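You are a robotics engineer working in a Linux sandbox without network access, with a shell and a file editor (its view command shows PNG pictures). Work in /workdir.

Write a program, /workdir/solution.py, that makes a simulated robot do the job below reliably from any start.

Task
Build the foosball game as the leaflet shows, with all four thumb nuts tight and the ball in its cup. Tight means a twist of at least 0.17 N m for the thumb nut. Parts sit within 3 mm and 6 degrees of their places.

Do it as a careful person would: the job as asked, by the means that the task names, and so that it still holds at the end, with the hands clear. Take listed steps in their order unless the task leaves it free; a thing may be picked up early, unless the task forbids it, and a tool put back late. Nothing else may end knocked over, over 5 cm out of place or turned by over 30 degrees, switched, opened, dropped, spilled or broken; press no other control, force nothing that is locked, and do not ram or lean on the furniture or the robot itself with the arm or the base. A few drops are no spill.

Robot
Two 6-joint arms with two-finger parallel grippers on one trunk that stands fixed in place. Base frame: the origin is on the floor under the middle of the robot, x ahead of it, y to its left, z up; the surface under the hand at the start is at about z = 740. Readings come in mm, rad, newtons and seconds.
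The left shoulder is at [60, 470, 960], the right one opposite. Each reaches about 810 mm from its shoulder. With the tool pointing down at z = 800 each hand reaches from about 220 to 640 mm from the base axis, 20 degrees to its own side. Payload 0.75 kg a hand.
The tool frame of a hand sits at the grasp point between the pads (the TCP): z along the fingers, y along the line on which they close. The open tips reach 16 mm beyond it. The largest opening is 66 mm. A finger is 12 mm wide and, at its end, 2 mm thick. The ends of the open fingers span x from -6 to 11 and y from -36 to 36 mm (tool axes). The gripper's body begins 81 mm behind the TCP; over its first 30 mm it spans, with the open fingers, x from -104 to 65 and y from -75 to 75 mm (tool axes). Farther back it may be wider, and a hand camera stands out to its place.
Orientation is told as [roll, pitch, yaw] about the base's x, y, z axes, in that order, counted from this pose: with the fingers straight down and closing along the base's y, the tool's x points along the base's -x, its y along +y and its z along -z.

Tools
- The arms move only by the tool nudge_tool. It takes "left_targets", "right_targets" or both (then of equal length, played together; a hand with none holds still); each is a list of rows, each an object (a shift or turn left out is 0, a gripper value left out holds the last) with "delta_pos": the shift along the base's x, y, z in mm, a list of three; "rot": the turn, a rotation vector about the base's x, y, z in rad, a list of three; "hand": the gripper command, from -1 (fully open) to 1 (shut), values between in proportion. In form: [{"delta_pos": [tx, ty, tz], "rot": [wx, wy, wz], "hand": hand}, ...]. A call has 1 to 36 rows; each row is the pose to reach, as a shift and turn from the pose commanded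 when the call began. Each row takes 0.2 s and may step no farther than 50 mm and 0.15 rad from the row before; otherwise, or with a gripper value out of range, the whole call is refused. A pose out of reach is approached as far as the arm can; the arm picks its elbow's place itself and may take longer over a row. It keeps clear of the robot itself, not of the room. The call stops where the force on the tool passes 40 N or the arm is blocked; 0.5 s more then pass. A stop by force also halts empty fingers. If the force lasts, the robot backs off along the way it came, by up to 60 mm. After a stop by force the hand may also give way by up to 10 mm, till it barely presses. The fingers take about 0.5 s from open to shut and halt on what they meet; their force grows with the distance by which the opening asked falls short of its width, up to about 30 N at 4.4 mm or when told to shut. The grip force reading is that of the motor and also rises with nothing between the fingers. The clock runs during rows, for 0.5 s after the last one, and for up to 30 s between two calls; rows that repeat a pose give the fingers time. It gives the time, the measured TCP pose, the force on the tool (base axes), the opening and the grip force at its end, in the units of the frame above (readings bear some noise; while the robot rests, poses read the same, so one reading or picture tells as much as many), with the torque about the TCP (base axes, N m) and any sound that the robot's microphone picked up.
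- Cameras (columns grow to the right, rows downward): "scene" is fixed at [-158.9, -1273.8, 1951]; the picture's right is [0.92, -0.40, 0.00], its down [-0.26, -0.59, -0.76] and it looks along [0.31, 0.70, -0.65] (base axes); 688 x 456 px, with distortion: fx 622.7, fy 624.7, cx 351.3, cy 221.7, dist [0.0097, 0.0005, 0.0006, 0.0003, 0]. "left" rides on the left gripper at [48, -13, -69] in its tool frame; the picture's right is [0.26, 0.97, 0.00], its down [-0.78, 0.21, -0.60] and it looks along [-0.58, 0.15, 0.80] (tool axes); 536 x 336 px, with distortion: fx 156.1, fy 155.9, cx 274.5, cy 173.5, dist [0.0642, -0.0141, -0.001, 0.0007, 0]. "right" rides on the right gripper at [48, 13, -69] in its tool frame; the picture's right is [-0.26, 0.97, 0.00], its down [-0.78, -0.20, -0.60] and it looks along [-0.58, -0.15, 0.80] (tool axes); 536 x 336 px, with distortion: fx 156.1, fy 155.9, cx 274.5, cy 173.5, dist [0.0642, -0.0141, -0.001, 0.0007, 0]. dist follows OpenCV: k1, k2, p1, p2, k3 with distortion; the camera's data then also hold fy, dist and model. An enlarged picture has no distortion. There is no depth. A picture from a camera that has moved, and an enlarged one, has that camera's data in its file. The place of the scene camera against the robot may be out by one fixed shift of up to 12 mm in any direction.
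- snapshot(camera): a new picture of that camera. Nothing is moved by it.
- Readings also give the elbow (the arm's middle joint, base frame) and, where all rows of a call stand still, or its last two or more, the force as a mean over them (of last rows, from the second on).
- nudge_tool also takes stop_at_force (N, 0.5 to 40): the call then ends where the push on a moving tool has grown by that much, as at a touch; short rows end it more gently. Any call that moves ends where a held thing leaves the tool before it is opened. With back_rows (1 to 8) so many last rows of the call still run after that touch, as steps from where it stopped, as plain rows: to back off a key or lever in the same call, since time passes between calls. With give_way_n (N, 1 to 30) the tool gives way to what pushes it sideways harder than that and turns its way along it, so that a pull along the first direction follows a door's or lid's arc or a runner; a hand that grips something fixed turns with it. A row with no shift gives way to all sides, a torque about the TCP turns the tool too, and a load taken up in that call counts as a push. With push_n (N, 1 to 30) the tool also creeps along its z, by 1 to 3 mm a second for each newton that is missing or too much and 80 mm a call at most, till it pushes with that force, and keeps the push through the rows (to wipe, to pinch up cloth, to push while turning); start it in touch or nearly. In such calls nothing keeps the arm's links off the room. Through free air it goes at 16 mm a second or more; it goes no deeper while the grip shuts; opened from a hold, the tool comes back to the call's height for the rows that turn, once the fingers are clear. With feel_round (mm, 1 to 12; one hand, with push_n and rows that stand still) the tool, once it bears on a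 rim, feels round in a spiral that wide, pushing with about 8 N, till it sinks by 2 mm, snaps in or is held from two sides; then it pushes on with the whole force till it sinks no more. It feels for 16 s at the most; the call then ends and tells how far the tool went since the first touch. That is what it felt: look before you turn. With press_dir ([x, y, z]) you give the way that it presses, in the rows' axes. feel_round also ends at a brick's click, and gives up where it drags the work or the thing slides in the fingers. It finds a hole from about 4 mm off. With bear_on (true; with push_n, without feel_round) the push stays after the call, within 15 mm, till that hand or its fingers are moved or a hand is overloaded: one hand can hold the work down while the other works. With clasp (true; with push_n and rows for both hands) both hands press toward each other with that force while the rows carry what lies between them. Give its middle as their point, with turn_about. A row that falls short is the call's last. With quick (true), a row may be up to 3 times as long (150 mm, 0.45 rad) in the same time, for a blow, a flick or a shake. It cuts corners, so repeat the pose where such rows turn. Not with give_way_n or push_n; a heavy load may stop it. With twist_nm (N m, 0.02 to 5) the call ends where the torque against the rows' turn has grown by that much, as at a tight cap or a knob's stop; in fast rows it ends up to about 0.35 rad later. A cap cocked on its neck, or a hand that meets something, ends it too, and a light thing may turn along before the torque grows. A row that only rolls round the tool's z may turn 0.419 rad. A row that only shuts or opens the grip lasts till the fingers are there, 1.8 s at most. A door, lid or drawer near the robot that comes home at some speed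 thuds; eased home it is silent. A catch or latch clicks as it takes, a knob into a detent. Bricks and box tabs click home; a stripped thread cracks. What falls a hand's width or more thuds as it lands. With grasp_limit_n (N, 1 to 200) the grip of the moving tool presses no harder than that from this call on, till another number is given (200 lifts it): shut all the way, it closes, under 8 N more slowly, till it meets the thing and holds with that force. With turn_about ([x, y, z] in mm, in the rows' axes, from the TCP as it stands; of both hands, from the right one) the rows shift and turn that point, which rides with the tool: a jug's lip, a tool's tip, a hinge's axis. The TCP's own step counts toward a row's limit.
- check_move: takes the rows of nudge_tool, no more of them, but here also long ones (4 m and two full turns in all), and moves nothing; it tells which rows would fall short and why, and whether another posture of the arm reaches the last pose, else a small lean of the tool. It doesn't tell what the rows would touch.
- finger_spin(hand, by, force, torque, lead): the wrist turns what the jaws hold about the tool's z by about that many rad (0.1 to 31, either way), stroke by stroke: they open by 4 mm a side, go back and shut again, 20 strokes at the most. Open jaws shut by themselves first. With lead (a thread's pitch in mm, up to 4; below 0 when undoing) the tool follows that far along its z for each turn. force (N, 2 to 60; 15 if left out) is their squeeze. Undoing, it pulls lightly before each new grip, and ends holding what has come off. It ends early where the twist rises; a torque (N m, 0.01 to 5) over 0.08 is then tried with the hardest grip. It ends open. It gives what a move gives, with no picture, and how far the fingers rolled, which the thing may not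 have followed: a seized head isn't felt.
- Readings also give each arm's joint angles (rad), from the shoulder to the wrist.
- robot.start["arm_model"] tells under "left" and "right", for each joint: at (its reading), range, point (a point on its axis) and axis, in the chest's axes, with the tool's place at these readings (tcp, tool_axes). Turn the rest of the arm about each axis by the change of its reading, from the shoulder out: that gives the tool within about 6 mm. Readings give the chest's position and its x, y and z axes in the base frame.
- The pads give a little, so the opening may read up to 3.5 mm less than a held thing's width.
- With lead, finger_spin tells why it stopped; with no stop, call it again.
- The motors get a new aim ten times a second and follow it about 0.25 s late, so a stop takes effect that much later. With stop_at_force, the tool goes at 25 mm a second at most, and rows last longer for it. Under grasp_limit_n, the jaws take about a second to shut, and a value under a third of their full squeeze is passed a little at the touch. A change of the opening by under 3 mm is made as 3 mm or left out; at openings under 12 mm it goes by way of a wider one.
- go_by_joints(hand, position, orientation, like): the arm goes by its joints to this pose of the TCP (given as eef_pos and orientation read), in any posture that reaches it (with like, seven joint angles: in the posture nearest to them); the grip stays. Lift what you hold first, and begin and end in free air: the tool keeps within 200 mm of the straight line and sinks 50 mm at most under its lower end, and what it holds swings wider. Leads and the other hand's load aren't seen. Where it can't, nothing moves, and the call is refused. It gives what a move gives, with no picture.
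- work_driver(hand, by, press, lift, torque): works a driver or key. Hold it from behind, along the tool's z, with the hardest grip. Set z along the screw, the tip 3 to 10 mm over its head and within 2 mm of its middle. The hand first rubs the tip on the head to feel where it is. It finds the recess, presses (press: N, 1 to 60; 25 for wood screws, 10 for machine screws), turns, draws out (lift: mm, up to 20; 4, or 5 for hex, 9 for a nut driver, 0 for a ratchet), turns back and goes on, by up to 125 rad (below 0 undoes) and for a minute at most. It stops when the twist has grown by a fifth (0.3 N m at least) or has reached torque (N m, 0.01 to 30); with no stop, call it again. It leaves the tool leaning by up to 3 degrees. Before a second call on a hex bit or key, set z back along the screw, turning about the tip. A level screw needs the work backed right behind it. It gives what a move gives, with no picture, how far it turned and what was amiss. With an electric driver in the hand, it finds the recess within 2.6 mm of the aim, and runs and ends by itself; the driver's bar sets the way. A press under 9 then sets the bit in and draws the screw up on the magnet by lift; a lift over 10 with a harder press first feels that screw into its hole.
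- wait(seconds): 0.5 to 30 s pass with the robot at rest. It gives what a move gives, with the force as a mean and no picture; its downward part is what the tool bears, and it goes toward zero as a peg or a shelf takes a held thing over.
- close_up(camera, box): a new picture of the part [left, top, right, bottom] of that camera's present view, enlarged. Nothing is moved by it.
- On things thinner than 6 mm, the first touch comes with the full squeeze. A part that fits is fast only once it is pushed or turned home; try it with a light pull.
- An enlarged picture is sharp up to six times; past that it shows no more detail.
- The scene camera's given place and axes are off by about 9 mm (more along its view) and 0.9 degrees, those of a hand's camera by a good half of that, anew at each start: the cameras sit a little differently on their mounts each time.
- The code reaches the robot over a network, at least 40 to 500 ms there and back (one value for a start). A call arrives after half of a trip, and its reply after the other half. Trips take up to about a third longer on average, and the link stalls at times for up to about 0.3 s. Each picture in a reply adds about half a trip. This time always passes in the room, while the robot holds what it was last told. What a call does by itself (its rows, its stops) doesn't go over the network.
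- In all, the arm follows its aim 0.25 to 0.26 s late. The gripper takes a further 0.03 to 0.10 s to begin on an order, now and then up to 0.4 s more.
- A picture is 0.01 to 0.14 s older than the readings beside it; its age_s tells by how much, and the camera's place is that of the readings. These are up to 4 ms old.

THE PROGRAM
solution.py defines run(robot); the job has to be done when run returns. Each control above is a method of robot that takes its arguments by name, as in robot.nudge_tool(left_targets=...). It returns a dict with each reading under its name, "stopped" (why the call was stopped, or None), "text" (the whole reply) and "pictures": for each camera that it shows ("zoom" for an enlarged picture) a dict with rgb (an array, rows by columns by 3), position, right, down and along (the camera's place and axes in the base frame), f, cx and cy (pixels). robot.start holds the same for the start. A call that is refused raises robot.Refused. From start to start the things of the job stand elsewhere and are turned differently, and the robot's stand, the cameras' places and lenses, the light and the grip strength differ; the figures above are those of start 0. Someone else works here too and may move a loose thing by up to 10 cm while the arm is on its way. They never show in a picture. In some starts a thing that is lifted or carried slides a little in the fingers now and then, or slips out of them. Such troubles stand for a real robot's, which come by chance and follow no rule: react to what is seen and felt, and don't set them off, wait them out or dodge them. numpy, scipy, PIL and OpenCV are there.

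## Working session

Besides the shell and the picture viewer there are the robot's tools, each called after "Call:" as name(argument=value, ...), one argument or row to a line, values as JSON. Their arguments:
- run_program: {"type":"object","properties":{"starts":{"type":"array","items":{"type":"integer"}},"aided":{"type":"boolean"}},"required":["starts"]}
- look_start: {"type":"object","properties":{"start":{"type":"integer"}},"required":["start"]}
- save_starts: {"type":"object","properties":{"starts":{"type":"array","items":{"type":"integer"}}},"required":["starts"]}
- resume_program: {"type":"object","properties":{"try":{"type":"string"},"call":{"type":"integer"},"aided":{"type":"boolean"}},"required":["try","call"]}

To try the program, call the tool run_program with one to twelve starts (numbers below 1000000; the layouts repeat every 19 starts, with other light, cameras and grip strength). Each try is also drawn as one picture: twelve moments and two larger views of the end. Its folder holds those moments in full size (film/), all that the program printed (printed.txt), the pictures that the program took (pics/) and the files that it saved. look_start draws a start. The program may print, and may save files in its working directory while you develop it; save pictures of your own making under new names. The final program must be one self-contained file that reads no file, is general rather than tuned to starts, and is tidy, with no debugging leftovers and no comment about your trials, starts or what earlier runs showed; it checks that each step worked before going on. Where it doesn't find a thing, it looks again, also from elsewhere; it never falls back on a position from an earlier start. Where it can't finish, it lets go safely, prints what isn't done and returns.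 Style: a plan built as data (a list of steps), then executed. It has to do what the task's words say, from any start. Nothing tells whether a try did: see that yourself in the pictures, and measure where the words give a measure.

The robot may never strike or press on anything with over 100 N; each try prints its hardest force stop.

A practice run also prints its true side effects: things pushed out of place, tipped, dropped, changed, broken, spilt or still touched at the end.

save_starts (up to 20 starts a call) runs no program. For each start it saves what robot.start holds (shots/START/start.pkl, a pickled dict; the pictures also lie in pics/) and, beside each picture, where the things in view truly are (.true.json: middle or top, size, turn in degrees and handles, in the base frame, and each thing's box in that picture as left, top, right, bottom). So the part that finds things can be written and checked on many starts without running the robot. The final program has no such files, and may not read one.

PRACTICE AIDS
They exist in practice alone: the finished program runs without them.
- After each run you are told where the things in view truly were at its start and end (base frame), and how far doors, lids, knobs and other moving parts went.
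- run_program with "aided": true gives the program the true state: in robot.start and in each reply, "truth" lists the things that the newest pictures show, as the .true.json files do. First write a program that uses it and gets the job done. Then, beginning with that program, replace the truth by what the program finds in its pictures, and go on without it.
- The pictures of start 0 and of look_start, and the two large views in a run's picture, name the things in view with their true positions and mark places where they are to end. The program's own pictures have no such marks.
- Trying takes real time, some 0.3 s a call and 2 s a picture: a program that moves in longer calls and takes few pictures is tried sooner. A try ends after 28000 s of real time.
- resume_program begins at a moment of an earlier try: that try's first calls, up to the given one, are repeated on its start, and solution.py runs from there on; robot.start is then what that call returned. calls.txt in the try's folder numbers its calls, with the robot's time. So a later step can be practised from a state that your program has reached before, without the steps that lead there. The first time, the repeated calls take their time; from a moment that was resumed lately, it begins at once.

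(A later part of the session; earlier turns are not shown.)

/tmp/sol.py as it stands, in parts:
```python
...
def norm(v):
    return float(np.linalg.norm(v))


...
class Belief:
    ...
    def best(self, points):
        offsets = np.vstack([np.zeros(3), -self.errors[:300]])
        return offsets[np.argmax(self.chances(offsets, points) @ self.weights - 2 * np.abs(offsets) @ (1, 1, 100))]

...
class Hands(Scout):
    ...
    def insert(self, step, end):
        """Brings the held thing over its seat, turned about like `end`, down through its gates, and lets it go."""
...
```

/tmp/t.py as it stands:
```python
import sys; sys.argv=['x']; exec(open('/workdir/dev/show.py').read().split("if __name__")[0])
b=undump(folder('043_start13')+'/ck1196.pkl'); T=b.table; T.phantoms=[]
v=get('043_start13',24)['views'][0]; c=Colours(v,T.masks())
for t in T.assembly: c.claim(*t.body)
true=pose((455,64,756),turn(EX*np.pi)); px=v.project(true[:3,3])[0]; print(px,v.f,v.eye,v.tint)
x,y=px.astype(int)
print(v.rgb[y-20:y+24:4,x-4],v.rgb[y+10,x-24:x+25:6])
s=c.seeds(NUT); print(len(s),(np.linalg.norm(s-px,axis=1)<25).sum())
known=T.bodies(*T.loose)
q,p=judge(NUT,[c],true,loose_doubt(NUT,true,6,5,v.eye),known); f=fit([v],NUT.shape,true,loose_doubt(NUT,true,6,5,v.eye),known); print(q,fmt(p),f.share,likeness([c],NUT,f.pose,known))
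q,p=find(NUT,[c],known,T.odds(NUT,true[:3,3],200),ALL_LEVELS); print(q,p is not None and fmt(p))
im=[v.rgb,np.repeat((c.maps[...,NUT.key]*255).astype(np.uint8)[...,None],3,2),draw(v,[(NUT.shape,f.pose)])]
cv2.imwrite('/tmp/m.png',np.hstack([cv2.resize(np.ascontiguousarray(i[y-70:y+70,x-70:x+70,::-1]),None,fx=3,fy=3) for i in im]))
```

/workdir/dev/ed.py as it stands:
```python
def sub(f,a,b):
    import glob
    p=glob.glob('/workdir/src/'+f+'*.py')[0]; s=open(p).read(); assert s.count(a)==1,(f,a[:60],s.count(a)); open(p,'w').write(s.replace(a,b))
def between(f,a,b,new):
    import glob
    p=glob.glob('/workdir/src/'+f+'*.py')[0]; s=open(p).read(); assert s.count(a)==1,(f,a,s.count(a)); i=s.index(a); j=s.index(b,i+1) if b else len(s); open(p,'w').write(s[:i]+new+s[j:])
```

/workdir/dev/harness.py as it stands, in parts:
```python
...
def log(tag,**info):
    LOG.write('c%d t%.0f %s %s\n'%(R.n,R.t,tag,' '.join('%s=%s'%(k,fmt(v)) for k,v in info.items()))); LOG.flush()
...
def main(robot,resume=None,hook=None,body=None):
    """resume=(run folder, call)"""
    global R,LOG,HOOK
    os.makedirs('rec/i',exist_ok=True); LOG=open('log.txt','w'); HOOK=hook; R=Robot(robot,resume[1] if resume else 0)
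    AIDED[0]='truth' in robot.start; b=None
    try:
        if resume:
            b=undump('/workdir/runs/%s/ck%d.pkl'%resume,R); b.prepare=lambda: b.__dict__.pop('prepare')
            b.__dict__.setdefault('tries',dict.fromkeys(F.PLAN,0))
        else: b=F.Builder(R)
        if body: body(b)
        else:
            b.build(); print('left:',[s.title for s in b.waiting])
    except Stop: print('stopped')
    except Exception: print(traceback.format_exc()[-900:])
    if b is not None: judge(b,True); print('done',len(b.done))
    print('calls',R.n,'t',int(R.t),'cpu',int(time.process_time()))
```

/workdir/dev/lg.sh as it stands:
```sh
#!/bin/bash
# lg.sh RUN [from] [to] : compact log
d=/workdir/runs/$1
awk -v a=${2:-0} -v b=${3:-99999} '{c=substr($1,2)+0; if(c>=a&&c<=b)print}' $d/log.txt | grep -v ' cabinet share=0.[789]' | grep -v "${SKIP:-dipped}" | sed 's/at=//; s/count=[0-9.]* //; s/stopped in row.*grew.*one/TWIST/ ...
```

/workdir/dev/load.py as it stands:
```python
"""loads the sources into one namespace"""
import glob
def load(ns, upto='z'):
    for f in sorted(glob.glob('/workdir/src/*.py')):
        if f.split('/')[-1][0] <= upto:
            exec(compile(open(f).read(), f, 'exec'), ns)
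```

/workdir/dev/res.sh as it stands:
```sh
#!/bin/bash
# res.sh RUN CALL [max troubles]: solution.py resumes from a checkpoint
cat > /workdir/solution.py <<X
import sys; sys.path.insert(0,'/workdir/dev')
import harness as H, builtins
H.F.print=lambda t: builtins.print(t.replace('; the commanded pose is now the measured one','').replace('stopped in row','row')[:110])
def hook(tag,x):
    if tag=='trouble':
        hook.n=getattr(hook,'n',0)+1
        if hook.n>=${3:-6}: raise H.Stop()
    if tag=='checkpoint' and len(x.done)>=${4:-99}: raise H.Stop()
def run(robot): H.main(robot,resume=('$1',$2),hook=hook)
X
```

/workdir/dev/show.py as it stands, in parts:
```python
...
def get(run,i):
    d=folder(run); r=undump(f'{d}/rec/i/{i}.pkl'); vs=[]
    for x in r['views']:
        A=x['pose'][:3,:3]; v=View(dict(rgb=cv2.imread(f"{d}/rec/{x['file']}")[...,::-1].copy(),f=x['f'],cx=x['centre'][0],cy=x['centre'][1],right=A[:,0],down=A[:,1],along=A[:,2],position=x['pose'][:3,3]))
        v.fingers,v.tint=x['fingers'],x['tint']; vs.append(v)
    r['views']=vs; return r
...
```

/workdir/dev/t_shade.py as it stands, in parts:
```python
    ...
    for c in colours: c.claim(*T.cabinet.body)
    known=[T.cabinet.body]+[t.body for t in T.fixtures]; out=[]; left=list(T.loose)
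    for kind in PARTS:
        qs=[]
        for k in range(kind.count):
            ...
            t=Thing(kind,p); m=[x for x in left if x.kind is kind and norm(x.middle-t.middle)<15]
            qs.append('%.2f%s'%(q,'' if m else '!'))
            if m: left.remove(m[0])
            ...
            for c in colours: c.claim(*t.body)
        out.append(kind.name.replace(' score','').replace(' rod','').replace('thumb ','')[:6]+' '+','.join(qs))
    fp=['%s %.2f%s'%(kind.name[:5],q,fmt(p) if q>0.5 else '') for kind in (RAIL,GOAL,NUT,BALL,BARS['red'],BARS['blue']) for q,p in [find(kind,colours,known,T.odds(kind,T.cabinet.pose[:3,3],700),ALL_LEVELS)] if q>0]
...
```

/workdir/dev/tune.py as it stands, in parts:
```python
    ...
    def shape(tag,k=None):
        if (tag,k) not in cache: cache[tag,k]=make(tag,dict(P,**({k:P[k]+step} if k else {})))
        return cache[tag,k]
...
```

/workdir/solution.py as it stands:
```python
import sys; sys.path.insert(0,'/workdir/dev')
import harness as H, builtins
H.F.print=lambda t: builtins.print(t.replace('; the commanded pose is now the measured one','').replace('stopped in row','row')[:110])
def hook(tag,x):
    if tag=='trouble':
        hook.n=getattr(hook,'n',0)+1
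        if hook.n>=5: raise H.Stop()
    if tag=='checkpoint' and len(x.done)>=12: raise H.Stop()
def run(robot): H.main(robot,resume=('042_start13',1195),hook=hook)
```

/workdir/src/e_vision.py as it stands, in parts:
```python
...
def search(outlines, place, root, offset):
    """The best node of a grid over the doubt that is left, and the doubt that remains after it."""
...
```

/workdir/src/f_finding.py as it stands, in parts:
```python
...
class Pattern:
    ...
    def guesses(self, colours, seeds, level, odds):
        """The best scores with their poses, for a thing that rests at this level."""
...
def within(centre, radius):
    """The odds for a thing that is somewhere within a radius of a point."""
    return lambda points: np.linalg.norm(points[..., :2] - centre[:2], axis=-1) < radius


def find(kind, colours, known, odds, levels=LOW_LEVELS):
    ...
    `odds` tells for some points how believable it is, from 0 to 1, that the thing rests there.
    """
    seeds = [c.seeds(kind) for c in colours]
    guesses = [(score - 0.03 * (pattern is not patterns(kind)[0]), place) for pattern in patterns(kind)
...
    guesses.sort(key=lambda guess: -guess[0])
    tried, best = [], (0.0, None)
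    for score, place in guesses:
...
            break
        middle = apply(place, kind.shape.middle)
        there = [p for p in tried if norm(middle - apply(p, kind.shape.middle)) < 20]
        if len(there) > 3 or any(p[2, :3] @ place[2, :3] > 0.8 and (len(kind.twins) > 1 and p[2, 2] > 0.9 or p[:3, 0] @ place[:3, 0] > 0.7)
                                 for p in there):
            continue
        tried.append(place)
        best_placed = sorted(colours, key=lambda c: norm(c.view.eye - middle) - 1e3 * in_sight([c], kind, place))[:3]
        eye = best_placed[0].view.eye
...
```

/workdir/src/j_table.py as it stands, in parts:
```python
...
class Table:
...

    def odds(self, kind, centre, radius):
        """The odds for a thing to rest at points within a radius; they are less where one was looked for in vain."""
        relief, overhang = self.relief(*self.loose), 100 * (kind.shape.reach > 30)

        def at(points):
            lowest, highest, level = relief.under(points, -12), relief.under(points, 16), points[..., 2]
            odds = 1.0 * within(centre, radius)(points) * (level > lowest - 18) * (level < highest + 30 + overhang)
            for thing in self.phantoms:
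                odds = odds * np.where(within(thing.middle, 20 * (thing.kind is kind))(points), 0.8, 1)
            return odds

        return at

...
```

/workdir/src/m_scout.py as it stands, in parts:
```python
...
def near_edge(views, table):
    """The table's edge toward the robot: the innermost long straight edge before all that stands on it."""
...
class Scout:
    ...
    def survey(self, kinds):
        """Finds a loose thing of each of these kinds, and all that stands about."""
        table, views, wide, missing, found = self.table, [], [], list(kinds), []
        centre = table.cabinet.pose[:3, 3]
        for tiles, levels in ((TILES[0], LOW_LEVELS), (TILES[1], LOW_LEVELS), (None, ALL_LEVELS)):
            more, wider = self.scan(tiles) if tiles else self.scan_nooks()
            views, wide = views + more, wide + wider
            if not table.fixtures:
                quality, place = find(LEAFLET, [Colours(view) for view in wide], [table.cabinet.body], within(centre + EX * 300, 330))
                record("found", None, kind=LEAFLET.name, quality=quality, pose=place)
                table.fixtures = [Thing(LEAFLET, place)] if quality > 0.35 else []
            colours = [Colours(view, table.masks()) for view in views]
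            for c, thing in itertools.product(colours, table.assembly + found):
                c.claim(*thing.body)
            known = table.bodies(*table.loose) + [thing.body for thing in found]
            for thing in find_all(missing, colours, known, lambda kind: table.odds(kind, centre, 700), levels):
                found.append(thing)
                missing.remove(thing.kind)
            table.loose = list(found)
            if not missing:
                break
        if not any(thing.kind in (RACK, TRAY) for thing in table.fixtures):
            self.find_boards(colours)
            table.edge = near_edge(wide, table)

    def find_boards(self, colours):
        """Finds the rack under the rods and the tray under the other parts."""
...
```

View /tmp/m.png

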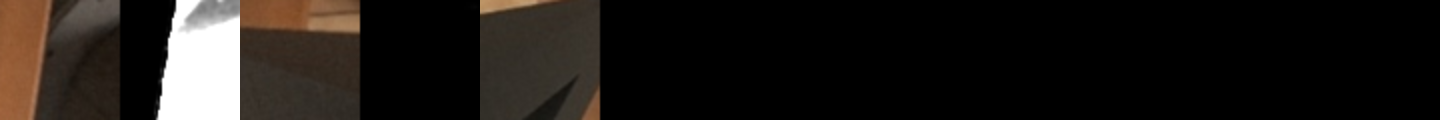

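```bash
cd /workdir && cat > /tmp/e.py <<'E'
import sys; sys.path.insert(0,'/workdir/dev')
from ed import *
sub('f_','''        if len(tried) == (4 if kind.shape.reach > 100 else 14) or score < max(0.3, guesses[0][0] - 0.3 - 0.2 * (best[0] < 0.6)):
''','''        enough = 4 if kind.shape.reach > 100 else 10 if kind.shape.reach > 30 or best[0] > 0.75 else 45
        if len(tried) >= enough or score < max(0.3, guesses[0][0] - 0.3 - 0.2 * (best[0] < 0.6)):
''')
sub('j_','odds = 1.0 * within(centre, radius)(points) * (level','odds = 1.0 * within(centre, radius)(points) * self.bears(points) * (level')
sub('j_','''    def odds(self''','''    def bears(self, points):
        """Whether points are on the table's side of its edge."""
        return points[..., 0] > self.edge[0] + self.edge[1] * points[..., 1]

    def odds(self''')
sub('m_','''            table.edge = near_edge(wide, table)
''','''            table.edge = near_edge(wide, table)
            table.loose = [thing for thing in found if table.bears(thing.middle)]
''')
E
python3 /tmp/e.py; OMP_NUM_THREADS=1 python3 /tmp/t.py | tail -1
python3 - <<'E'
s=open('/workdir/dev/t_shade.py').read()
s=s.replace("left=list(T.loose)","""left=list(T.loose)
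    import json; TT=json.load(open(glob.glob('/workdir/shots/%d/pics/*scene.true.json'%(int(run[9:])%19))[0])); TT=TT['things'] if isinstance(TT,dict) else TT
    tn=[np.array(t['centre']) for t in TT if t['name']=='thumb nut']""")
s=s.replace("qs.append('%.2f%s'%(q,'' if m else '!'))","qs.append('%.2f%s'%(q,'' if (any(norm((x-t.middle)[:2])<18 for x in tn) if kind is NUT else m) else '!'+fmt(p)))")
s=s.replace("out.append(kind.name","if kind in (NUT,BALL) or '!' in ''.join(qs): out.append(kind.name")
open('/workdir/dev/t_shade.py','w').write(s)
E
time (OMP_NUM_THREADS=1 python3 dev/t_shade.py 042_start11,042_start13,042_start1,042_start3 > /tmp/a.txt & OMP_NUM_THREADS=1 python3 dev/t_shade.py 042_start5,042_start7,042_start27,042_start29 >/tmp/b.txt; wait); cat /tmp/a.txt /tmp/b.txt
```

```text
0.722147641876516 (450.1,60.6,746.6|-69 t6)
11 nut 0.88,0.85,0.81,0.75 ball 0.83 || false: goal 0.31 thumb 0.52(186.5,162.4,770.7|1 t68)
13 nut 0.87,0.87,0.84,0.77 ball 0.72 || false: goal 0.18 thumb 0.35
1 nut 0.85,0.78,0.74,0.65 ball 0.86 || false: goal 0.17 thumb 0.46
3 nut 0.91,0.84,0.88,0.79 ball 0.55 || false: goal 0.54(388.9,-625.3,773.3|56 t10) thumb 0.35
5 nut 0.90,0.90,0.82,0.33!(1088.8,343.2,762.0|175 t87) ball 0.81 || false: goal 0.41 thumb 0.35
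7 red ba 0.57!(428.7,-372.0,740.7|88 t88) nut 0.92,0.92,0.83,0.81 ball 0.74 || false: goal 0.55(519.8,-695.4,764.6|-91 t13) thumb 0.53(689.1,-614.2,753.5|-145 t83)
27 nut 0.78,0.76,0.89,0.71 ball 0.84 || false: thumb 0.40
29 nut 0.88,0.88,0.87,0.64 ball 0.72 || false: goal 0.68(567.7,552.2,754.2|-90 t15) thumb 0.57(751.9,-674.5,746.0|95 t74)
real	2m23.880s
user	4m19.297s
sys	0m0.548s
```

```bash
cd /workdir && sed -i "s/            b.__dict__.setdefault('tries',dict.fromkeys(F.PLAN,0))/            b.table.__dict__.setdefault('phantoms',[])/" dev/harness.py && dev/res.sh 042_start13 1195 3 12
```

```text
(no output)
```

Call:
resume_program(
  try="042_start13",
  call=1195,
  aided=true,
)

```text
start 13: the program ran to its end; ended at 2456 s after 229 calls; force stops 0; side effects: none; picture: runs/044_start13/film.png
truly, at the start (base frame, mm): foosball cabinet middle [466.0, -43.0, 791.0], turned -172.0 degrees; red keeper rod middle [403.0, 372.0, 787.0], turned -77.0 degrees; blue forward rod middle [460.0, 331.0, 787.0], turned 103.0 degrees; red forward rod middle [427.0, 269.0, 787.0], turned -77.0 degrees; blue keeper rod middle [484.0, 228.0, 787.0], turned 103.0 degrees; side rail middle [481.0, -279.0, 762.0], turned -3.0 degrees; goal middle [454.0, -375.0, 773.0], turned -93.0 degrees; red score bar middle [516.0, -411.0, 760.0], turned -3.0 degrees; side rail middle [479.0, -323.0, 762.0], turned -3.0 degrees; goal middle [460.0, -434.0, 773.0], turned 2.0 degrees; blue score bar middle [562.0, -414.0, 760.0], turned -3.0 degrees; yellow ball middle [408.0, -499.0, 749.0], turned 95.0 degrees; thumb nut middle [348.0, -372.0, 756.0], turned -93.0 degrees; thumb nut middle [342.0, -469.0, 756.0], turned -58.0 degrees; thumb nut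 middle [393.0, -374.0, 756.0], turned -93.0 degrees; thumb nut middle [406.0, -441.0, 756.0], turned 77.0 degrees
truly, at the end (base frame, mm): foosball cabinet middle [447.0, -20.0, 791.0], turned -38.0 degrees; red keeper rod middle [364.0, 42.0, 803.0], turned -39.0 degrees; blue forward rod middle [443.0, 30.0, 803.0], turned 142.0 degrees; red forward rod middle [471.0, -49.0, 803.0], turned -38.0 degrees; blue keeper rod middle [552.0, -59.0, 803.0], turned 142.0 degrees; side rail middle [503.0, 53.0, 828.0], turned 142.0 degrees; goal middle [336.0, 85.0, 789.0], turned 142.0 degrees; red score bar middle [517.0, -412.0, 760.0], turned -2.0 degrees; side rail middle [406.0, -70.0, 828.0], turned 142.0 degrees; goal middle [574.0, -104.0, 789.0], turned -38.0 degrees; blue score bar middle [563.0, -414.0, 760.0], turned -2.0 degrees; yellow ball middle [408.0, -499.0, 749.0], turned 95.0 degrees; thumb nut middle [461.0, -114.0, 842.0], turned 109.0 degrees; thumb nut middle [351.0, -28.0, 842.0], turned -39.0 degrees; thumb nut middle [559.0, 9.0, 842.0], turned -112.0 degrees; foosball parts board middle [477.0, -367.0, 748.0], turned -92.0 degrees
nut at the red end, plain side: the thumb nut is not where it was
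nut at the red end, plain side: no hand can bring a thumb nut to its seat
nut at the red end, plain side: the thumb nut is not where it was
stopped
off: red keeper rod [1, 8, 0] t9; red forward rod [2, 3, 0] t9; blue forward rod [1, 0, 0] t9; blue keeper rod [2, -3, 0] t9
done 11
calls 1424 t 2450 cpu 60
```

```bash
cd /workdir; SKIP='dipped\|hauled\|tile\|reviewed\|nook\|close in\|score bar\|ball' W=150 dev/lg.sh 044_start13 0 1424 | head -70
```

```text
c1196 t0 TRUTH off=red keeper rod [2, 3, 0] t9; red forward rod [2, 4, 0] t9; blue forward rod [3, -1, 0] t9; blue keeper rod [2, 0, 0] t9
c1196 t0 CHECKPOINT done=11 cpu=0
c1242 t2135 found thumb nut q=0.53 pose=(571.8,-676.7,768.3|82 t86)
c1242 t2135 series total=14.95 series=[]
c1248 t2159 #19 kept thumb nut q=0.000 (579.1,-666.3,752.5|83 t81)
c1248 t2159 #20 refound thumb nut q=0.10 (607.7,-722.6,780.3|97 t80)
c1252 t2164 #21 kept thumb nut q=0.001 (573.3,-672.0,756.5|83 t85)
c1252 t2164 #22 refound thumb nut q=0.16 (695.2,-723.1,737.1|-9 t19)
c1252 t2164 trouble text=the thumb nut is not where it was
c1278 t2209 found thumb nut q=0.56 pose=(377.0,-167.6,759.4|106 t48)
c1278 t2209 series total=58.27 series=[[6, 270, 2]]
c1287 t2234 pin opening=4.90
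c1291 t2239 pull pin=6 shift=[ 0 -30. 0.] gone=[ 0.01 -28.35 -0.02] opening=4.90 to=(367.8,-60.9,740.0|-77 t0)
c1292 t2239 #33 cabinet s=0.57 (368.0,-60.3,740.0|-77 t0)
c1292 t2239 series total=40.72 series=[[6, 330, 1]]
c1294 t2243 pull pin=6 shift=[12.99 -7.5 0. ] gone=[14.17 -7.63 0.18] opening=4.90 to=(375.0,-67.6,740.0|-74 t0)
c1295 t2243 #34 cabinet s=0.60 (374.8,-67.5,740.0|-74 t0)
c1295 t2243 series total=39.29 series=[]
c1304 t2257 #36 kept thumb nut q=0.036 (380.5,-167.1,784.0|106 t49)
c1304 t2257 #37 refound thumb nut q=0.66 (405.4,-218.2,768.5|20 t82)
c1304 t2257 trouble text=no hand can bring a thumb nut to its seat
c1309 t2267 series total=83.85 series=[[7, 30, 1], [1, 90, 4], [6, 0, 6], [6, 30, 4]]
c1312 t2272 #39 cabinet s=0.68 (374.2,-67.9,740.2|-74 t0)
c1317 t2281 pin opening=4.90
c1319 t2284 pull pin=7 shift=[12.99 7.5 0. ] gone=[11.1 5.32 -0.33] opening=4.90 to=(380.3,-66.0,740.0|-72 t0)
c1320 t2284 #40 cabinet s=0.53 (380.6,-66.2,739.8|-71 t0)
c1320 t2284 series total=59.65 series=[[1, 90, 4], [6, 0, 6], [6, 30, 4]]
c1332 t2307 pin opening=5.40
c1337 t2314 pull pin=1 shift=[ 0. 30. 0.] gone=[-3.28 27.32 0.17] opening=5.10 to=(382.4,-41.8,740.0|-68 t0)
c1338 t2314 series total=31.38 series=[[5, 90, 3], [7, 0, 6], [6, 30, 4]]
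c1349 t2335 pin opening=4.90
c1353 t2340 pull pin=5 shift=[ 0. 30. 0.] gone=[-1.38 27.78 0.3 ] opening=4.90 to=(384.1,-16.0,740.0|-66 t0)
c1354 t2340 #44 cabinet s=0.55 (383.9,-16.0,739.3|-66 t0)
c1354 t2340 series total=28.76 series=[[5, 60, 1], [6, 0, 6], [6, 30, 4]]
c1356 t2344 pull pin=5 shift=[ 7.5 12.99 0. ] gone=[10.59 16.46 -0.14] opening=4.90 to=(388.4,-0.1,740.0|-69 t0)
c1357 t2344 #45 cabinet s=0.52 (387.9,-0.3,740.0|-69 t0)
c1357 t2344 series total=28.98 series=[[5, 330, 1], [6, 0, 6], [6, 30, 4]]
c1362 t2353 pull pin=5 shift=[12.99 -7.5 0. ] gone=[16.49 -3.05 -0.05] opening=4.90 to=(396.4,-3.7,740.0|-72 t0)
c1363 t2353 #46 cabinet s=0.50 (395.9,-3.8,739.7|-72 t0)
c1363 t2353 series total=29.18 series=[[5, 180, 1], [6, 0, 6], [6, 30, 4]]
c1365 t2357 pull pin=5 shift=[-15. 0. 0.] gone=[-15.1 -0.2 -0.12] opening=4.90 to=(388.2,-3.7,740.0|-69 t0)
c1366 t2357 #47 cabinet s=0.49 (388.2,-3.3,739.8|-69 t0)
c1366 t2357 series total=29.19 series=[[6, 0, 6], [6, 30, 4]]
c1378 t2381 pin opening=4.90
c1382 t2386 pull pin=6 shift=[30. 0. 0.] gone=[28.25 0.13 -0.06] opening=4.90 to=(403.3,-3.7,740.0|-64 t0)
c1383 t2386 #49 cabinet s=0.69 (402.2,-4.2,740.0|-63 t0)
c1383 t2386 series total=28.17 series=[[6, 0, 4], [6, 30, 4]]
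c1387 t2393 pull pin=6 shift=[30. 0. 0.] gone=[28.62 1.39 -0.05] opening=4.90 to=(417.2,-5.8,740.0|-58 t0)
c1388 t2393 #50 cabinet s=0.57 (415.5,-6.0,740.0|-57 t0)
c1388 t2393 series total=27.61 series=[[6, 0, 5], [6, 30, 2]]
c1392 t2400 pull pin=6 shift=[30. 0. 0.] gone=[27.45 3.26 0.15] opening=4.90 to=(430.3,-7.0,740.0|-52 t0)
c1393 t2400 #51 cabinet s=0.55 (428.4,-7.2,740.2|-51 t0)
c1393 t2400 series total=27.32 series=[[6, 0, 3], [6, 30, 2]]
c1400 t2411 pull pin=6 shift=[30. 0. 0.] gone=[27.89 5.04 -0.24] opening=4.90 to=(443.9,-7.7,740.0|-46 t0)
c1401 t2411 #52 cabinet s=0.51 (439.1,-8.8,739.0|-44 t0)
c1401 t2411 series total=26.59 series=[[6, 30, 3]]
c1408 t2422 pull pin=6 shift=[25.98 15. 0. ] gone=[29.62 11.35 -0.09] opening=4.90 to=(455.6,-5.5,740.0|-38 t0)
c1409 t2422 #53 cabinet s=0.53 (454.6,-6.2,739.4|-38 t0)
c1409 t2422 series total=24.74 series=[]
c1418 t2436 #55 kept thumb nut q=0.000 (405.4,-218.2,768.5|20 t82)
c1418 t2436 #56 refound thumb nut q=0.030 (405.4,-218.2,768.5|20 t82)
c1423 t2450 #57 kept thumb nut q=0.001 (404.2,-218.6,765.5|25 t85)
c1423 t2450 #58 refound thumb nut q=0.52 (525.2,-119.4,778.2|-165 t43)
c1423 t2450 trouble text=the thumb nut is not where it was
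c1424 t2450 TRUTH off=red keeper rod [1, 8, 0] t9; red forward rod [2, 3, 0] t9; blue forward rod [1, 0, 0] t9; blue keeper rod [2, -3, 0] t9
```

```bash
cd /workdir && cat > /tmp/q.py <<'E'
import re,glob,collections,numpy as np
Q=collections.defaultdict(list)
for f in glob.glob('/workdir/runs/04[12]_*/log.txt'):
    L=open(f).read().split('\n'); last=None
    for l in L:
        m=re.search(r'(kept|refound) kind=(.*) quality=(\S+)',l)
        if m:
            k=re.sub(r'red |blue ','',m.group(2))
            if m.group(1)=='kept': last=[k,float(m.group(3))]; first=last if not locals().get('first') else first
            else: last[1]=max(last[1],float(m.group(3)))
        if ' leg ' in l and locals().get('first'): Q[first[0]].append(first[1]); first=None
        if ' trouble ' in l or 'CHECKP' in l: first=None
for k,v in Q.items(): print(k,len(v),np.sort(v)[:8],np.median(v))
E
python3 /tmp/q.py; python3 dev/show.py 044_start13 20,37,58 0.75
```

```text
goal 38 [0.03 0.52 0.58 0.79 0.8  0.8  0.8  0.81] 0.87
keeper rod 32 [0.44 0.64 0.72 0.74 0.75 0.76 0.76 0.76] 0.795
forward rod 33 [0.62 0.67 0.69 0.7  0.7  0.7  0.72 0.72] 0.76
rail 36 [0.8  0.82 0.87 0.88 0.88 0.88 0.88 0.88] 0.905
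thumb nut 62 [0.39 0.43 0.61 0.66 0.78 0.8  0.8  0.81] 0.88
score bar 31 [0.7  0.71 0.74 0.75 0.75 0.77 0.77 0.77] 0.81
ball 13 [0.66 0.81 0.81 0.81 0.82 0.83 0.84 0.84] 0.84
```

View /tmp/m.png

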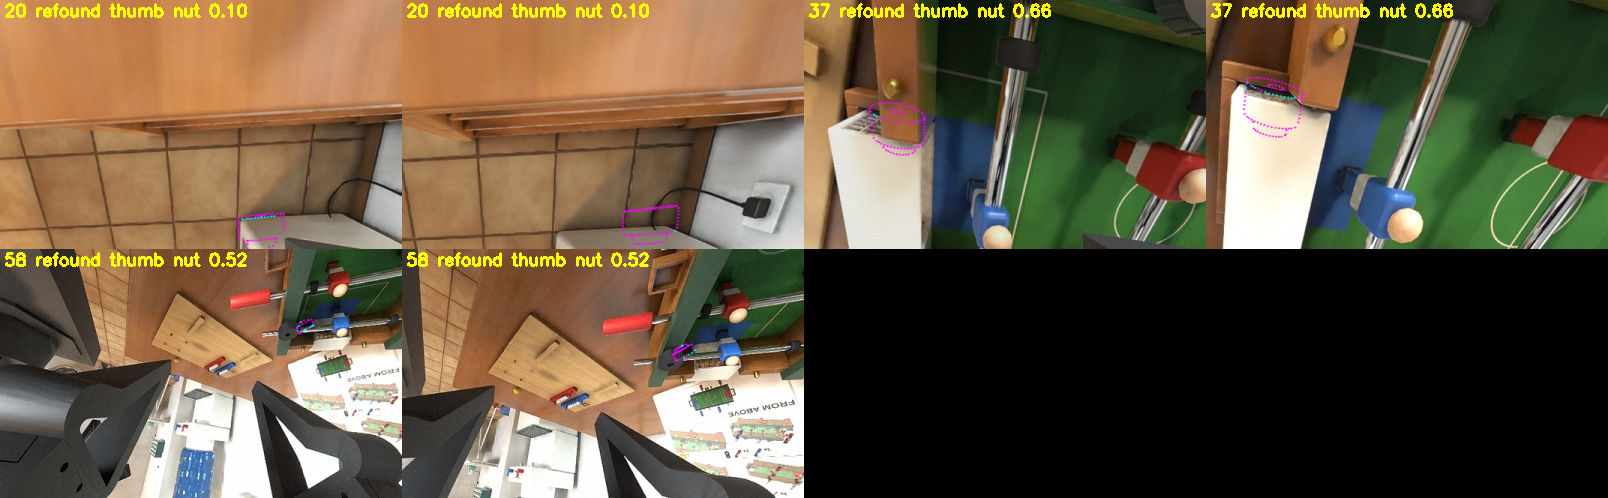

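```bash
cd /workdir; wc -l src/*; cat src/f_finding.py
```

```text
   131 src/a_geometry.py
   172 src/b_solids.py
   112 src/c_parts.py
   141 src/d_kinds.py
   247 src/e_vision.py
   245 src/f_finding.py
    63 src/g_kinematics.py
   269 src/h_arm.py
   106 src/i_calibration.py
   204 src/j_table.py
   178 src/k_legs.py
   177 src/l_station.py
   267 src/m_scout.py
   448 src/n_hands.py
   195 src/o_builder.py
  2955 total


# ---------------------------------------------------------------- finding things by their colours

BLACK, TINTED = MATERIAL["black"], [MATERIAL[name] for name in ("table", "wood", "red", "blue", "brass", "yellow")]


class Colours:
    """How much each pixel of a view looks like each material, from 0 to 1; those with a strong tint are also known in shade."""

    def __init__(self, view, masks=()):
        self.view = view
        weights = np.float32([1, 1, 0.7]) / 0.09
        image = (view.image - view.tint).astype(np.float32) * weights
        gaps, dim = ((looks ** 2).sum(1) - 2 * image @ looks.T for looks in (LOOKS * weights, SHADED * weights))
        gaps[..., TINTED] = np.minimum(gaps[..., TINTED], dim[..., TINTED] + 1.5)
        gaps[..., BLACK] = np.minimum(gaps[..., BLACK], np.minimum(dim[..., BLACK], gaps[..., MATERIAL["hole"]]))
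        self.maps = np.exp((gaps.min(-1, keepdims=True) - gaps) / 2).astype(np.float16)
        columns, rows = np.arange(2, view.size[0], 4), np.arange(2, view.size[1], 4)
        rays = view.rays(grid(columns, rows))
        covered = (cast(view.blockers() + list(masks), view.eye, rays)[3] >= 0) | (rays[:, 2] > -0.45)
        covered = cv2.dilate(covered.reshape(len(columns), -1).T.astype(np.uint8), np.ones((3, 3)))
        self.free = np.pad(cv2.resize(covered, tuple(view.size), interpolation=cv2.INTER_NEAREST)[1:-1, 1:-1] == 0, 1)
        self.maps *= self.free[..., None]

    def at(self, pixels, materials):
        """The likeness at these pixels, and whether they are in sight."""
        x, y = (np.clip(pixels[..., k] + 0.5, 0, self.view.size[k] - 1).astype(np.int32) for k in (0, 1))
        index = y * int(self.view.size[0]) + x
        return self.maps.take(index * len(COLOURS) + materials), self.free.take(index)

    def patch(self, shape, place, most):
        """A grid of pixels over a body, as columns and rows."""
        pixels = self.view.project(apply(place, block(shape.low - 4, shape.high + 4)))[0]
        low, high = np.clip(pixels.min(0), 0, self.view.size), np.clip(pixels.max(0), 0, self.view.size)
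        stride = int(math.sqrt(np.prod(high - low) / most)) + 1
        return [np.arange(int(a), int(b), stride) for a, b in zip(low, high)], stride

    def claim(self, shape, place):
        """Takes away the colours that this body explains."""
        (xs, ys), stride = self.patch(shape, place, 20000)
        _, shown, _, owner = cast([(shape, place)], self.view.eye, self.view.rays(grid(xs, ys)))
        for material in np.unique(shown[owner == 0]):
            mask = np.zeros(self.free.shape, np.uint8)
            x, y = grid(xs, ys)[(owner == 0) & (shown == material)].astype(int).T
            mask[y, x] = 1
            self.maps[cv2.dilate(mask, np.ones((stride + 3, stride + 3))) > 0, material] = 0

    def seeds(self, kind):
        """Pixels in patches of a kind's key colour that aren't far too wide for it."""
        core = cv2.erode((self.maps[..., kind.key] > 0.7).astype(np.uint8), np.ones((2, 2)))[::2, ::2]
        width = 1.2 * np.median(kind.shape.high - kind.shape.low) * self.view.f / (self.view.eye[2] - TABLE)
        wide = cv2.morphologyEx(core, cv2.MORPH_OPEN, np.ones((int(width) + 3,) * 2))
        return 2.0 * np.argwhere(core > cv2.dilate(wide, np.ones((5, 5))))[:, ::-1]


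class Pattern:
    """Points on top of a resting thing with their colours, and a ring round it that lacks its key colour."""

    def __init__(self, kind, up):
        self.rest = kind.resting(up)
        corners = apply(self.rest, kind.shape.corners)[:, :2]
        self.step = float(np.clip(np.ptp(corners, axis=0).min() / 4.5, 4, 12))
        cell = self.step / 4
        xs, ys = (np.arange(low - 3 * self.step, high + 3 * self.step, cell) for low, high in zip(corners.min(0), corners.max(0)))
        height, material = from_above(kind.shape, self.rest, grid(xs, ys))
        points, solid = np.c_[grid(xs, ys), height], np.isfinite(height)

        def depth(mask):
            return distance_transform_edt(mask.reshape(len(xs), -1)).ravel() * cell

        groups = []
        for shown in np.unique(material[solid]):
            inside = depth(solid & (material == shown))
            if inside.max() >= 2.4 and (shown not in UNSURE or shown == np.bincount(material[solid]).argmax() == MATERIAL["net"]):
                count = int(np.clip(math.sqrt((inside > 0).sum()) * cell / 2, 5, 30))
                groups.append((scattered(points[inside >= min(inside.max(), self.step) * 0.55], count), shown, 1))
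            if shown == kind.key:
                self.anchor = points[np.argmax(np.minimum(inside, 2 * self.step) - 0.02 * np.linalg.norm(points, axis=1).clip(0, 400))]
        gap = depth(~solid)
        ring = scattered(points[(gap > 0.9 * self.step) & (gap < 1.4 * self.step), :2], 28)
        nearest = np.linalg.norm(ring[:, None] - points[solid, :2], axis=2).argmin(1)
        groups.append((np.c_[ring, points[solid, 2][nearest]], kind.key, -1))
        order = np.argsort(np.hstack([np.linspace(0, 1, len(group[0])) for group in groups]), kind="stable")
        self.points = (np.vstack([group[0] for group in groups]) - self.anchor)[order]
        self.materials, self.signs = (np.hstack([np.full(len(g[0]), g[k]) for g in groups])[order] for k in (1, 2))
        self.reach = np.linalg.norm(self.points[:, :2], axis=1).max()
        same = len(kind.twins) if up[2] ** 2 > 0.99 and (len(kind.twins) > 2 or norm(self.anchor[:2]) < self.step) else 1
        most = 40 * DEG if kind.square else math.pi / same
        self.yaws = np.arange(-most, most, np.clip(1.2 * self.step / self.reach, 1.5 * DEG, 30 * DEG))

    def scores(self, colours, anchors, yaws, most=None):
        x, y, z = self.points[:most].T
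        cos, sin = np.cos(yaws)[:, None], np.sin(yaws)[:, None]
        points = anchors[:, None] + np.stack([cos * x - sin * y, sin * x + cos * y, z + 0 * cos], -1)
        likeness, seen = totals = np.zeros((2,) + points.shape[:2], np.float32)
        for c in colours:
            near = c.view.may_show(anchors, 0.4 * self.reach)
            totals[:, near] += c.at(c.view.project(points[near])[0], self.materials[:most])
        mean, inside = (likeness + 0.04) / (seen + 0.1), self.signs[:most] > 0
        return mean[:, inside].mean(1) - 0.6 * mean[:, ~inside].mean(1)

    def guesses(self, colours, seeds, level, odds):
        """The best scores with their poses, for a thing that rests at this level."""
        anchors = np.vstack([c.view.on_level(pixels, level + self.anchor[2]) for c, pixels in zip(colours, seeds)])
        anchors = anchors[odds(anchors - EZ * self.anchor[2]) > 0]
        anchors = anchors[np.unique(np.rint(anchors[:, :2] / self.step), axis=0, return_index=True)[1]]
        anchors, yaws = np.repeat(anchors, len(self.yaws), 0), np.tile(self.yaws, len(anchors))
        for most, keep in ((10, 4000), (24, 600), (None, 200)):
            scores = np.hstack([self.scores(colours, anchors[k:k + 20000], yaws[k:k + 20000], most)
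                                for k in range(0, len(yaws) + 1, 20000)])
            best = np.argsort(-scores)[:keep]
            scores, anchors, yaws = scores[best], anchors[best], yaws[best]
        return [(score, flat_pose(*anchor, yaw) @ shifted(self.rest, -self.anchor))
                for score, anchor, yaw in zip(scores, anchors, yaws)]


LOW_LEVELS, ALL_LEVELS = (0, 14, 28), (0, 14, 28, 55, 85)
UNSURE = [MATERIAL[name] for name in ("steel", "net", "hole", "bore", "brass", "skin")]


def scattered(points, count):
    """Some of the points, each as far as can be from those before it."""
    chosen, gaps = [0], np.full(len(points), np.inf)
    while len(chosen) < min(count, len(points)):
        gaps = np.minimum(gaps, np.linalg.norm(points - points[chosen[-1]], axis=1))
        chosen.append(gaps.argmax())
    return points[chosen]


@functools.lru_cache(maxsize=None)
def patterns(kind):
    return [Pattern(kind, up) for up in kind.rests]


def likeness(colours, kind, place, others):
    """How well the colours in and round a thing's outline agree with this pose, up to 1.

    Every patch of the thing counts alike, however small it shows.
    """
    values, cells, spill = [np.zeros(0)], [np.zeros((0, 3))], 0.0
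    for c in colours:
        (xs, ys), stride = c.patch(kind.shape, place, 6000)
        if min(len(xs), len(ys)) < 3:
            continue
        rays = c.view.rays(grid(xs, ys))
        distance, shown, _, owner = cast([(kind.shape, place)] + list(others), c.view.eye, rays)
        value, seen = c.at(grid(xs, ys), np.where(owner == 0, shown, kind.key))
        inside = seen & (owner == 0) & ~np.isin(shown, UNSURE)
        beside = distance_transform_edt((owner != 0).reshape(len(xs), -1)).ravel()
        beside = seen & (beside * stride > 1.5) & (beside < 5) & ((owner < 0) | (shown != kind.key))
        spill += value[beside].sum(dtype=float)
        points = apply(inverse(place), c.view.eye + rays[inside] * distance[inside, None])
        values.append(value[inside])
        cells.append(np.c_[np.rint(points[:, :2] / (kind.shape.reach / 4)), shown[inside] == kind.key])
    values, cell = np.hstack(values), np.unique(np.vstack(cells), axis=0, return_inverse=True)[1].ravel()
    counts = np.bincount(cell)
    weights = np.minimum(counts, 25)
    return float(np.bincount(cell, values) / counts @ weights / (weights.sum() + 5) * len(values) / (len(values) + spill + 1))


def loose_doubt(kind, place, angle, shift, eye):
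    """The doubt about a thing's pose: an angle in degrees, a shift in mm, and twice that toward the eye."""
    middle = apply(place, kind.shape.middle)
    return (spread(min(angle, 2.5 * shift / kind.shape.reach / DEG), shift, about=middle - place[:3, 3])
            + spread(0, (0, 0, 2 * shift), axes=swing(EZ, unit(eye - middle))) + kind.sway(place))


def in_sight(colours, kind, place):
    """The share of a thing that at least one of the views shows."""
    points = apply(place @ inverse(patterns(kind)[0].rest), patterns(kind)[0].points + patterns(kind)[0].anchor)
    return np.any([c.at(c.view.project(points)[0], 0)[1] for c in colours], axis=0).mean()


def supported(kind, place, known, eye):
    """From 1 down to 0 as a thing at this pose would hang in the air or be sunk in the ground."""
    relief, points = Relief(known), apply(place, kind.skin)
    afloat = min(relief.gap(points, 8), points[:, 2].min() - TABLE - 20)
    sunk = -relief.gap(points, -16)
    return float(np.clip(1.5 - (max(afloat, sunk) - 0.03 * norm(eye - place[:3, 3])) / 10, 0, 1))


def judge(kind, colours, place, doubt, known):
    """Fits a thing to the views: how sure it is that it is there, and its pose."""
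    found = fit([c.view for c in colours], kind.shape, place, doubt, known)
    quality = math.sqrt(found.share * likeness(colours, kind, found.pose, known))
    return quality * (supported(kind, found.pose, known, colours[0].view.eye) if known else 1.0), found.pose


def within(centre, radius):
    """The odds for a thing that is somewhere within a radius of a point."""
    return lambda points: np.linalg.norm(points[..., :2] - centre[:2], axis=-1) < radius


def find(kind, colours, known, odds, levels=LOW_LEVELS):
    """The best-looking thing of this kind that isn't among the known bodies: its quality and pose.

    `odds` tells for some points how believable it is, from 0 to 1, that the thing rests there.
    """
    seeds = [c.seeds(kind) for c in colours]
    guesses = [(score - 0.03 * (pattern is not patterns(kind)[0]), place) for pattern in patterns(kind)
               for level in ((0,) if kind.square else levels) for score, place in pattern.guesses(colours, seeds, TABLE + level, odds)]
    guesses.sort(key=lambda guess: -guess[0])
    tried, best = [], (0.0, None)
    for score, place in guesses:
        enough = 4 if kind.shape.reach > 100 else 10 if kind.shape.reach > 30 or best[0] > 0.75 else 45
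        if len(tried) >= enough or score < max(0.3, guesses[0][0] - 0.3 - 0.2 * (best[0] < 0.6)):
            break
        middle = apply(place, kind.shape.middle)
        there = [p for p in tried if norm(middle - apply(p, kind.shape.middle)) < 20]
        if len(there) > 3 or any(p[2, :3] @ place[2, :3] > 0.8 and (len(kind.twins) > 1 and p[2, 2] > 0.9 or p[:3, 0] @ place[:3, 0] > 0.7)
                                 for p in there):
            continue
        tried.append(place)
        best_placed = sorted(colours, key=lambda c: norm(c.view.eye - middle) - 1e3 * in_sight([c], kind, place))[:3]
        eye = best_placed[0].view.eye
        doubt = (spread((0.4, 0.4, 3), (12, 20, 2), place) if kind.square
                 else loose_doubt(kind, place, 8, 0.7 * patterns(kind)[0].step, eye))
        quality, place = judge(kind, best_placed, place, doubt, known)
        if len(colours) > 1 and quality > 0.4 and in_sight(best_placed[:1], kind, place) > 0.8:
            quality = max(quality, judge(kind, best_placed[:1], place, loose_doubt(kind, place, 2, 2, eye), known)[0])
        quality *= min(1.0, in_sight(colours, kind, place) / (0.4 if kind.square else 0.8))
        quality *= max(odds(apply(place, kind.shape.middle)), 0.65)
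        if quality > best[0]:
            best = quality, place
    return best


def find_all(kinds, colours, known, odds, levels):
    """One thing for each kind of the list, as far as they show; the surest takes its pixels first."""
    kinds, known, things, offers = list(kinds), list(known), [], {}
    while kinds:
        offers = {kind: offers.get(kind) or find(kind, colours, known, odds(kind), levels) for kind in set(kinds)}
        kind = max(offers, key=lambda k: offers[k][0])
        quality, place = offers[kind]
        if quality < 0.5:
            break
        things.append(Thing(kind, place))
        record("found", None, kind=kind, quality=quality, pose=place)
        kinds.remove(kind)
        known.append(things[-1].body)
        for c in colours:
            c.claim(*known[-1])
        offers = {other: offer for other, offer in offers.items() if other.key != kind.key}
    return things
```

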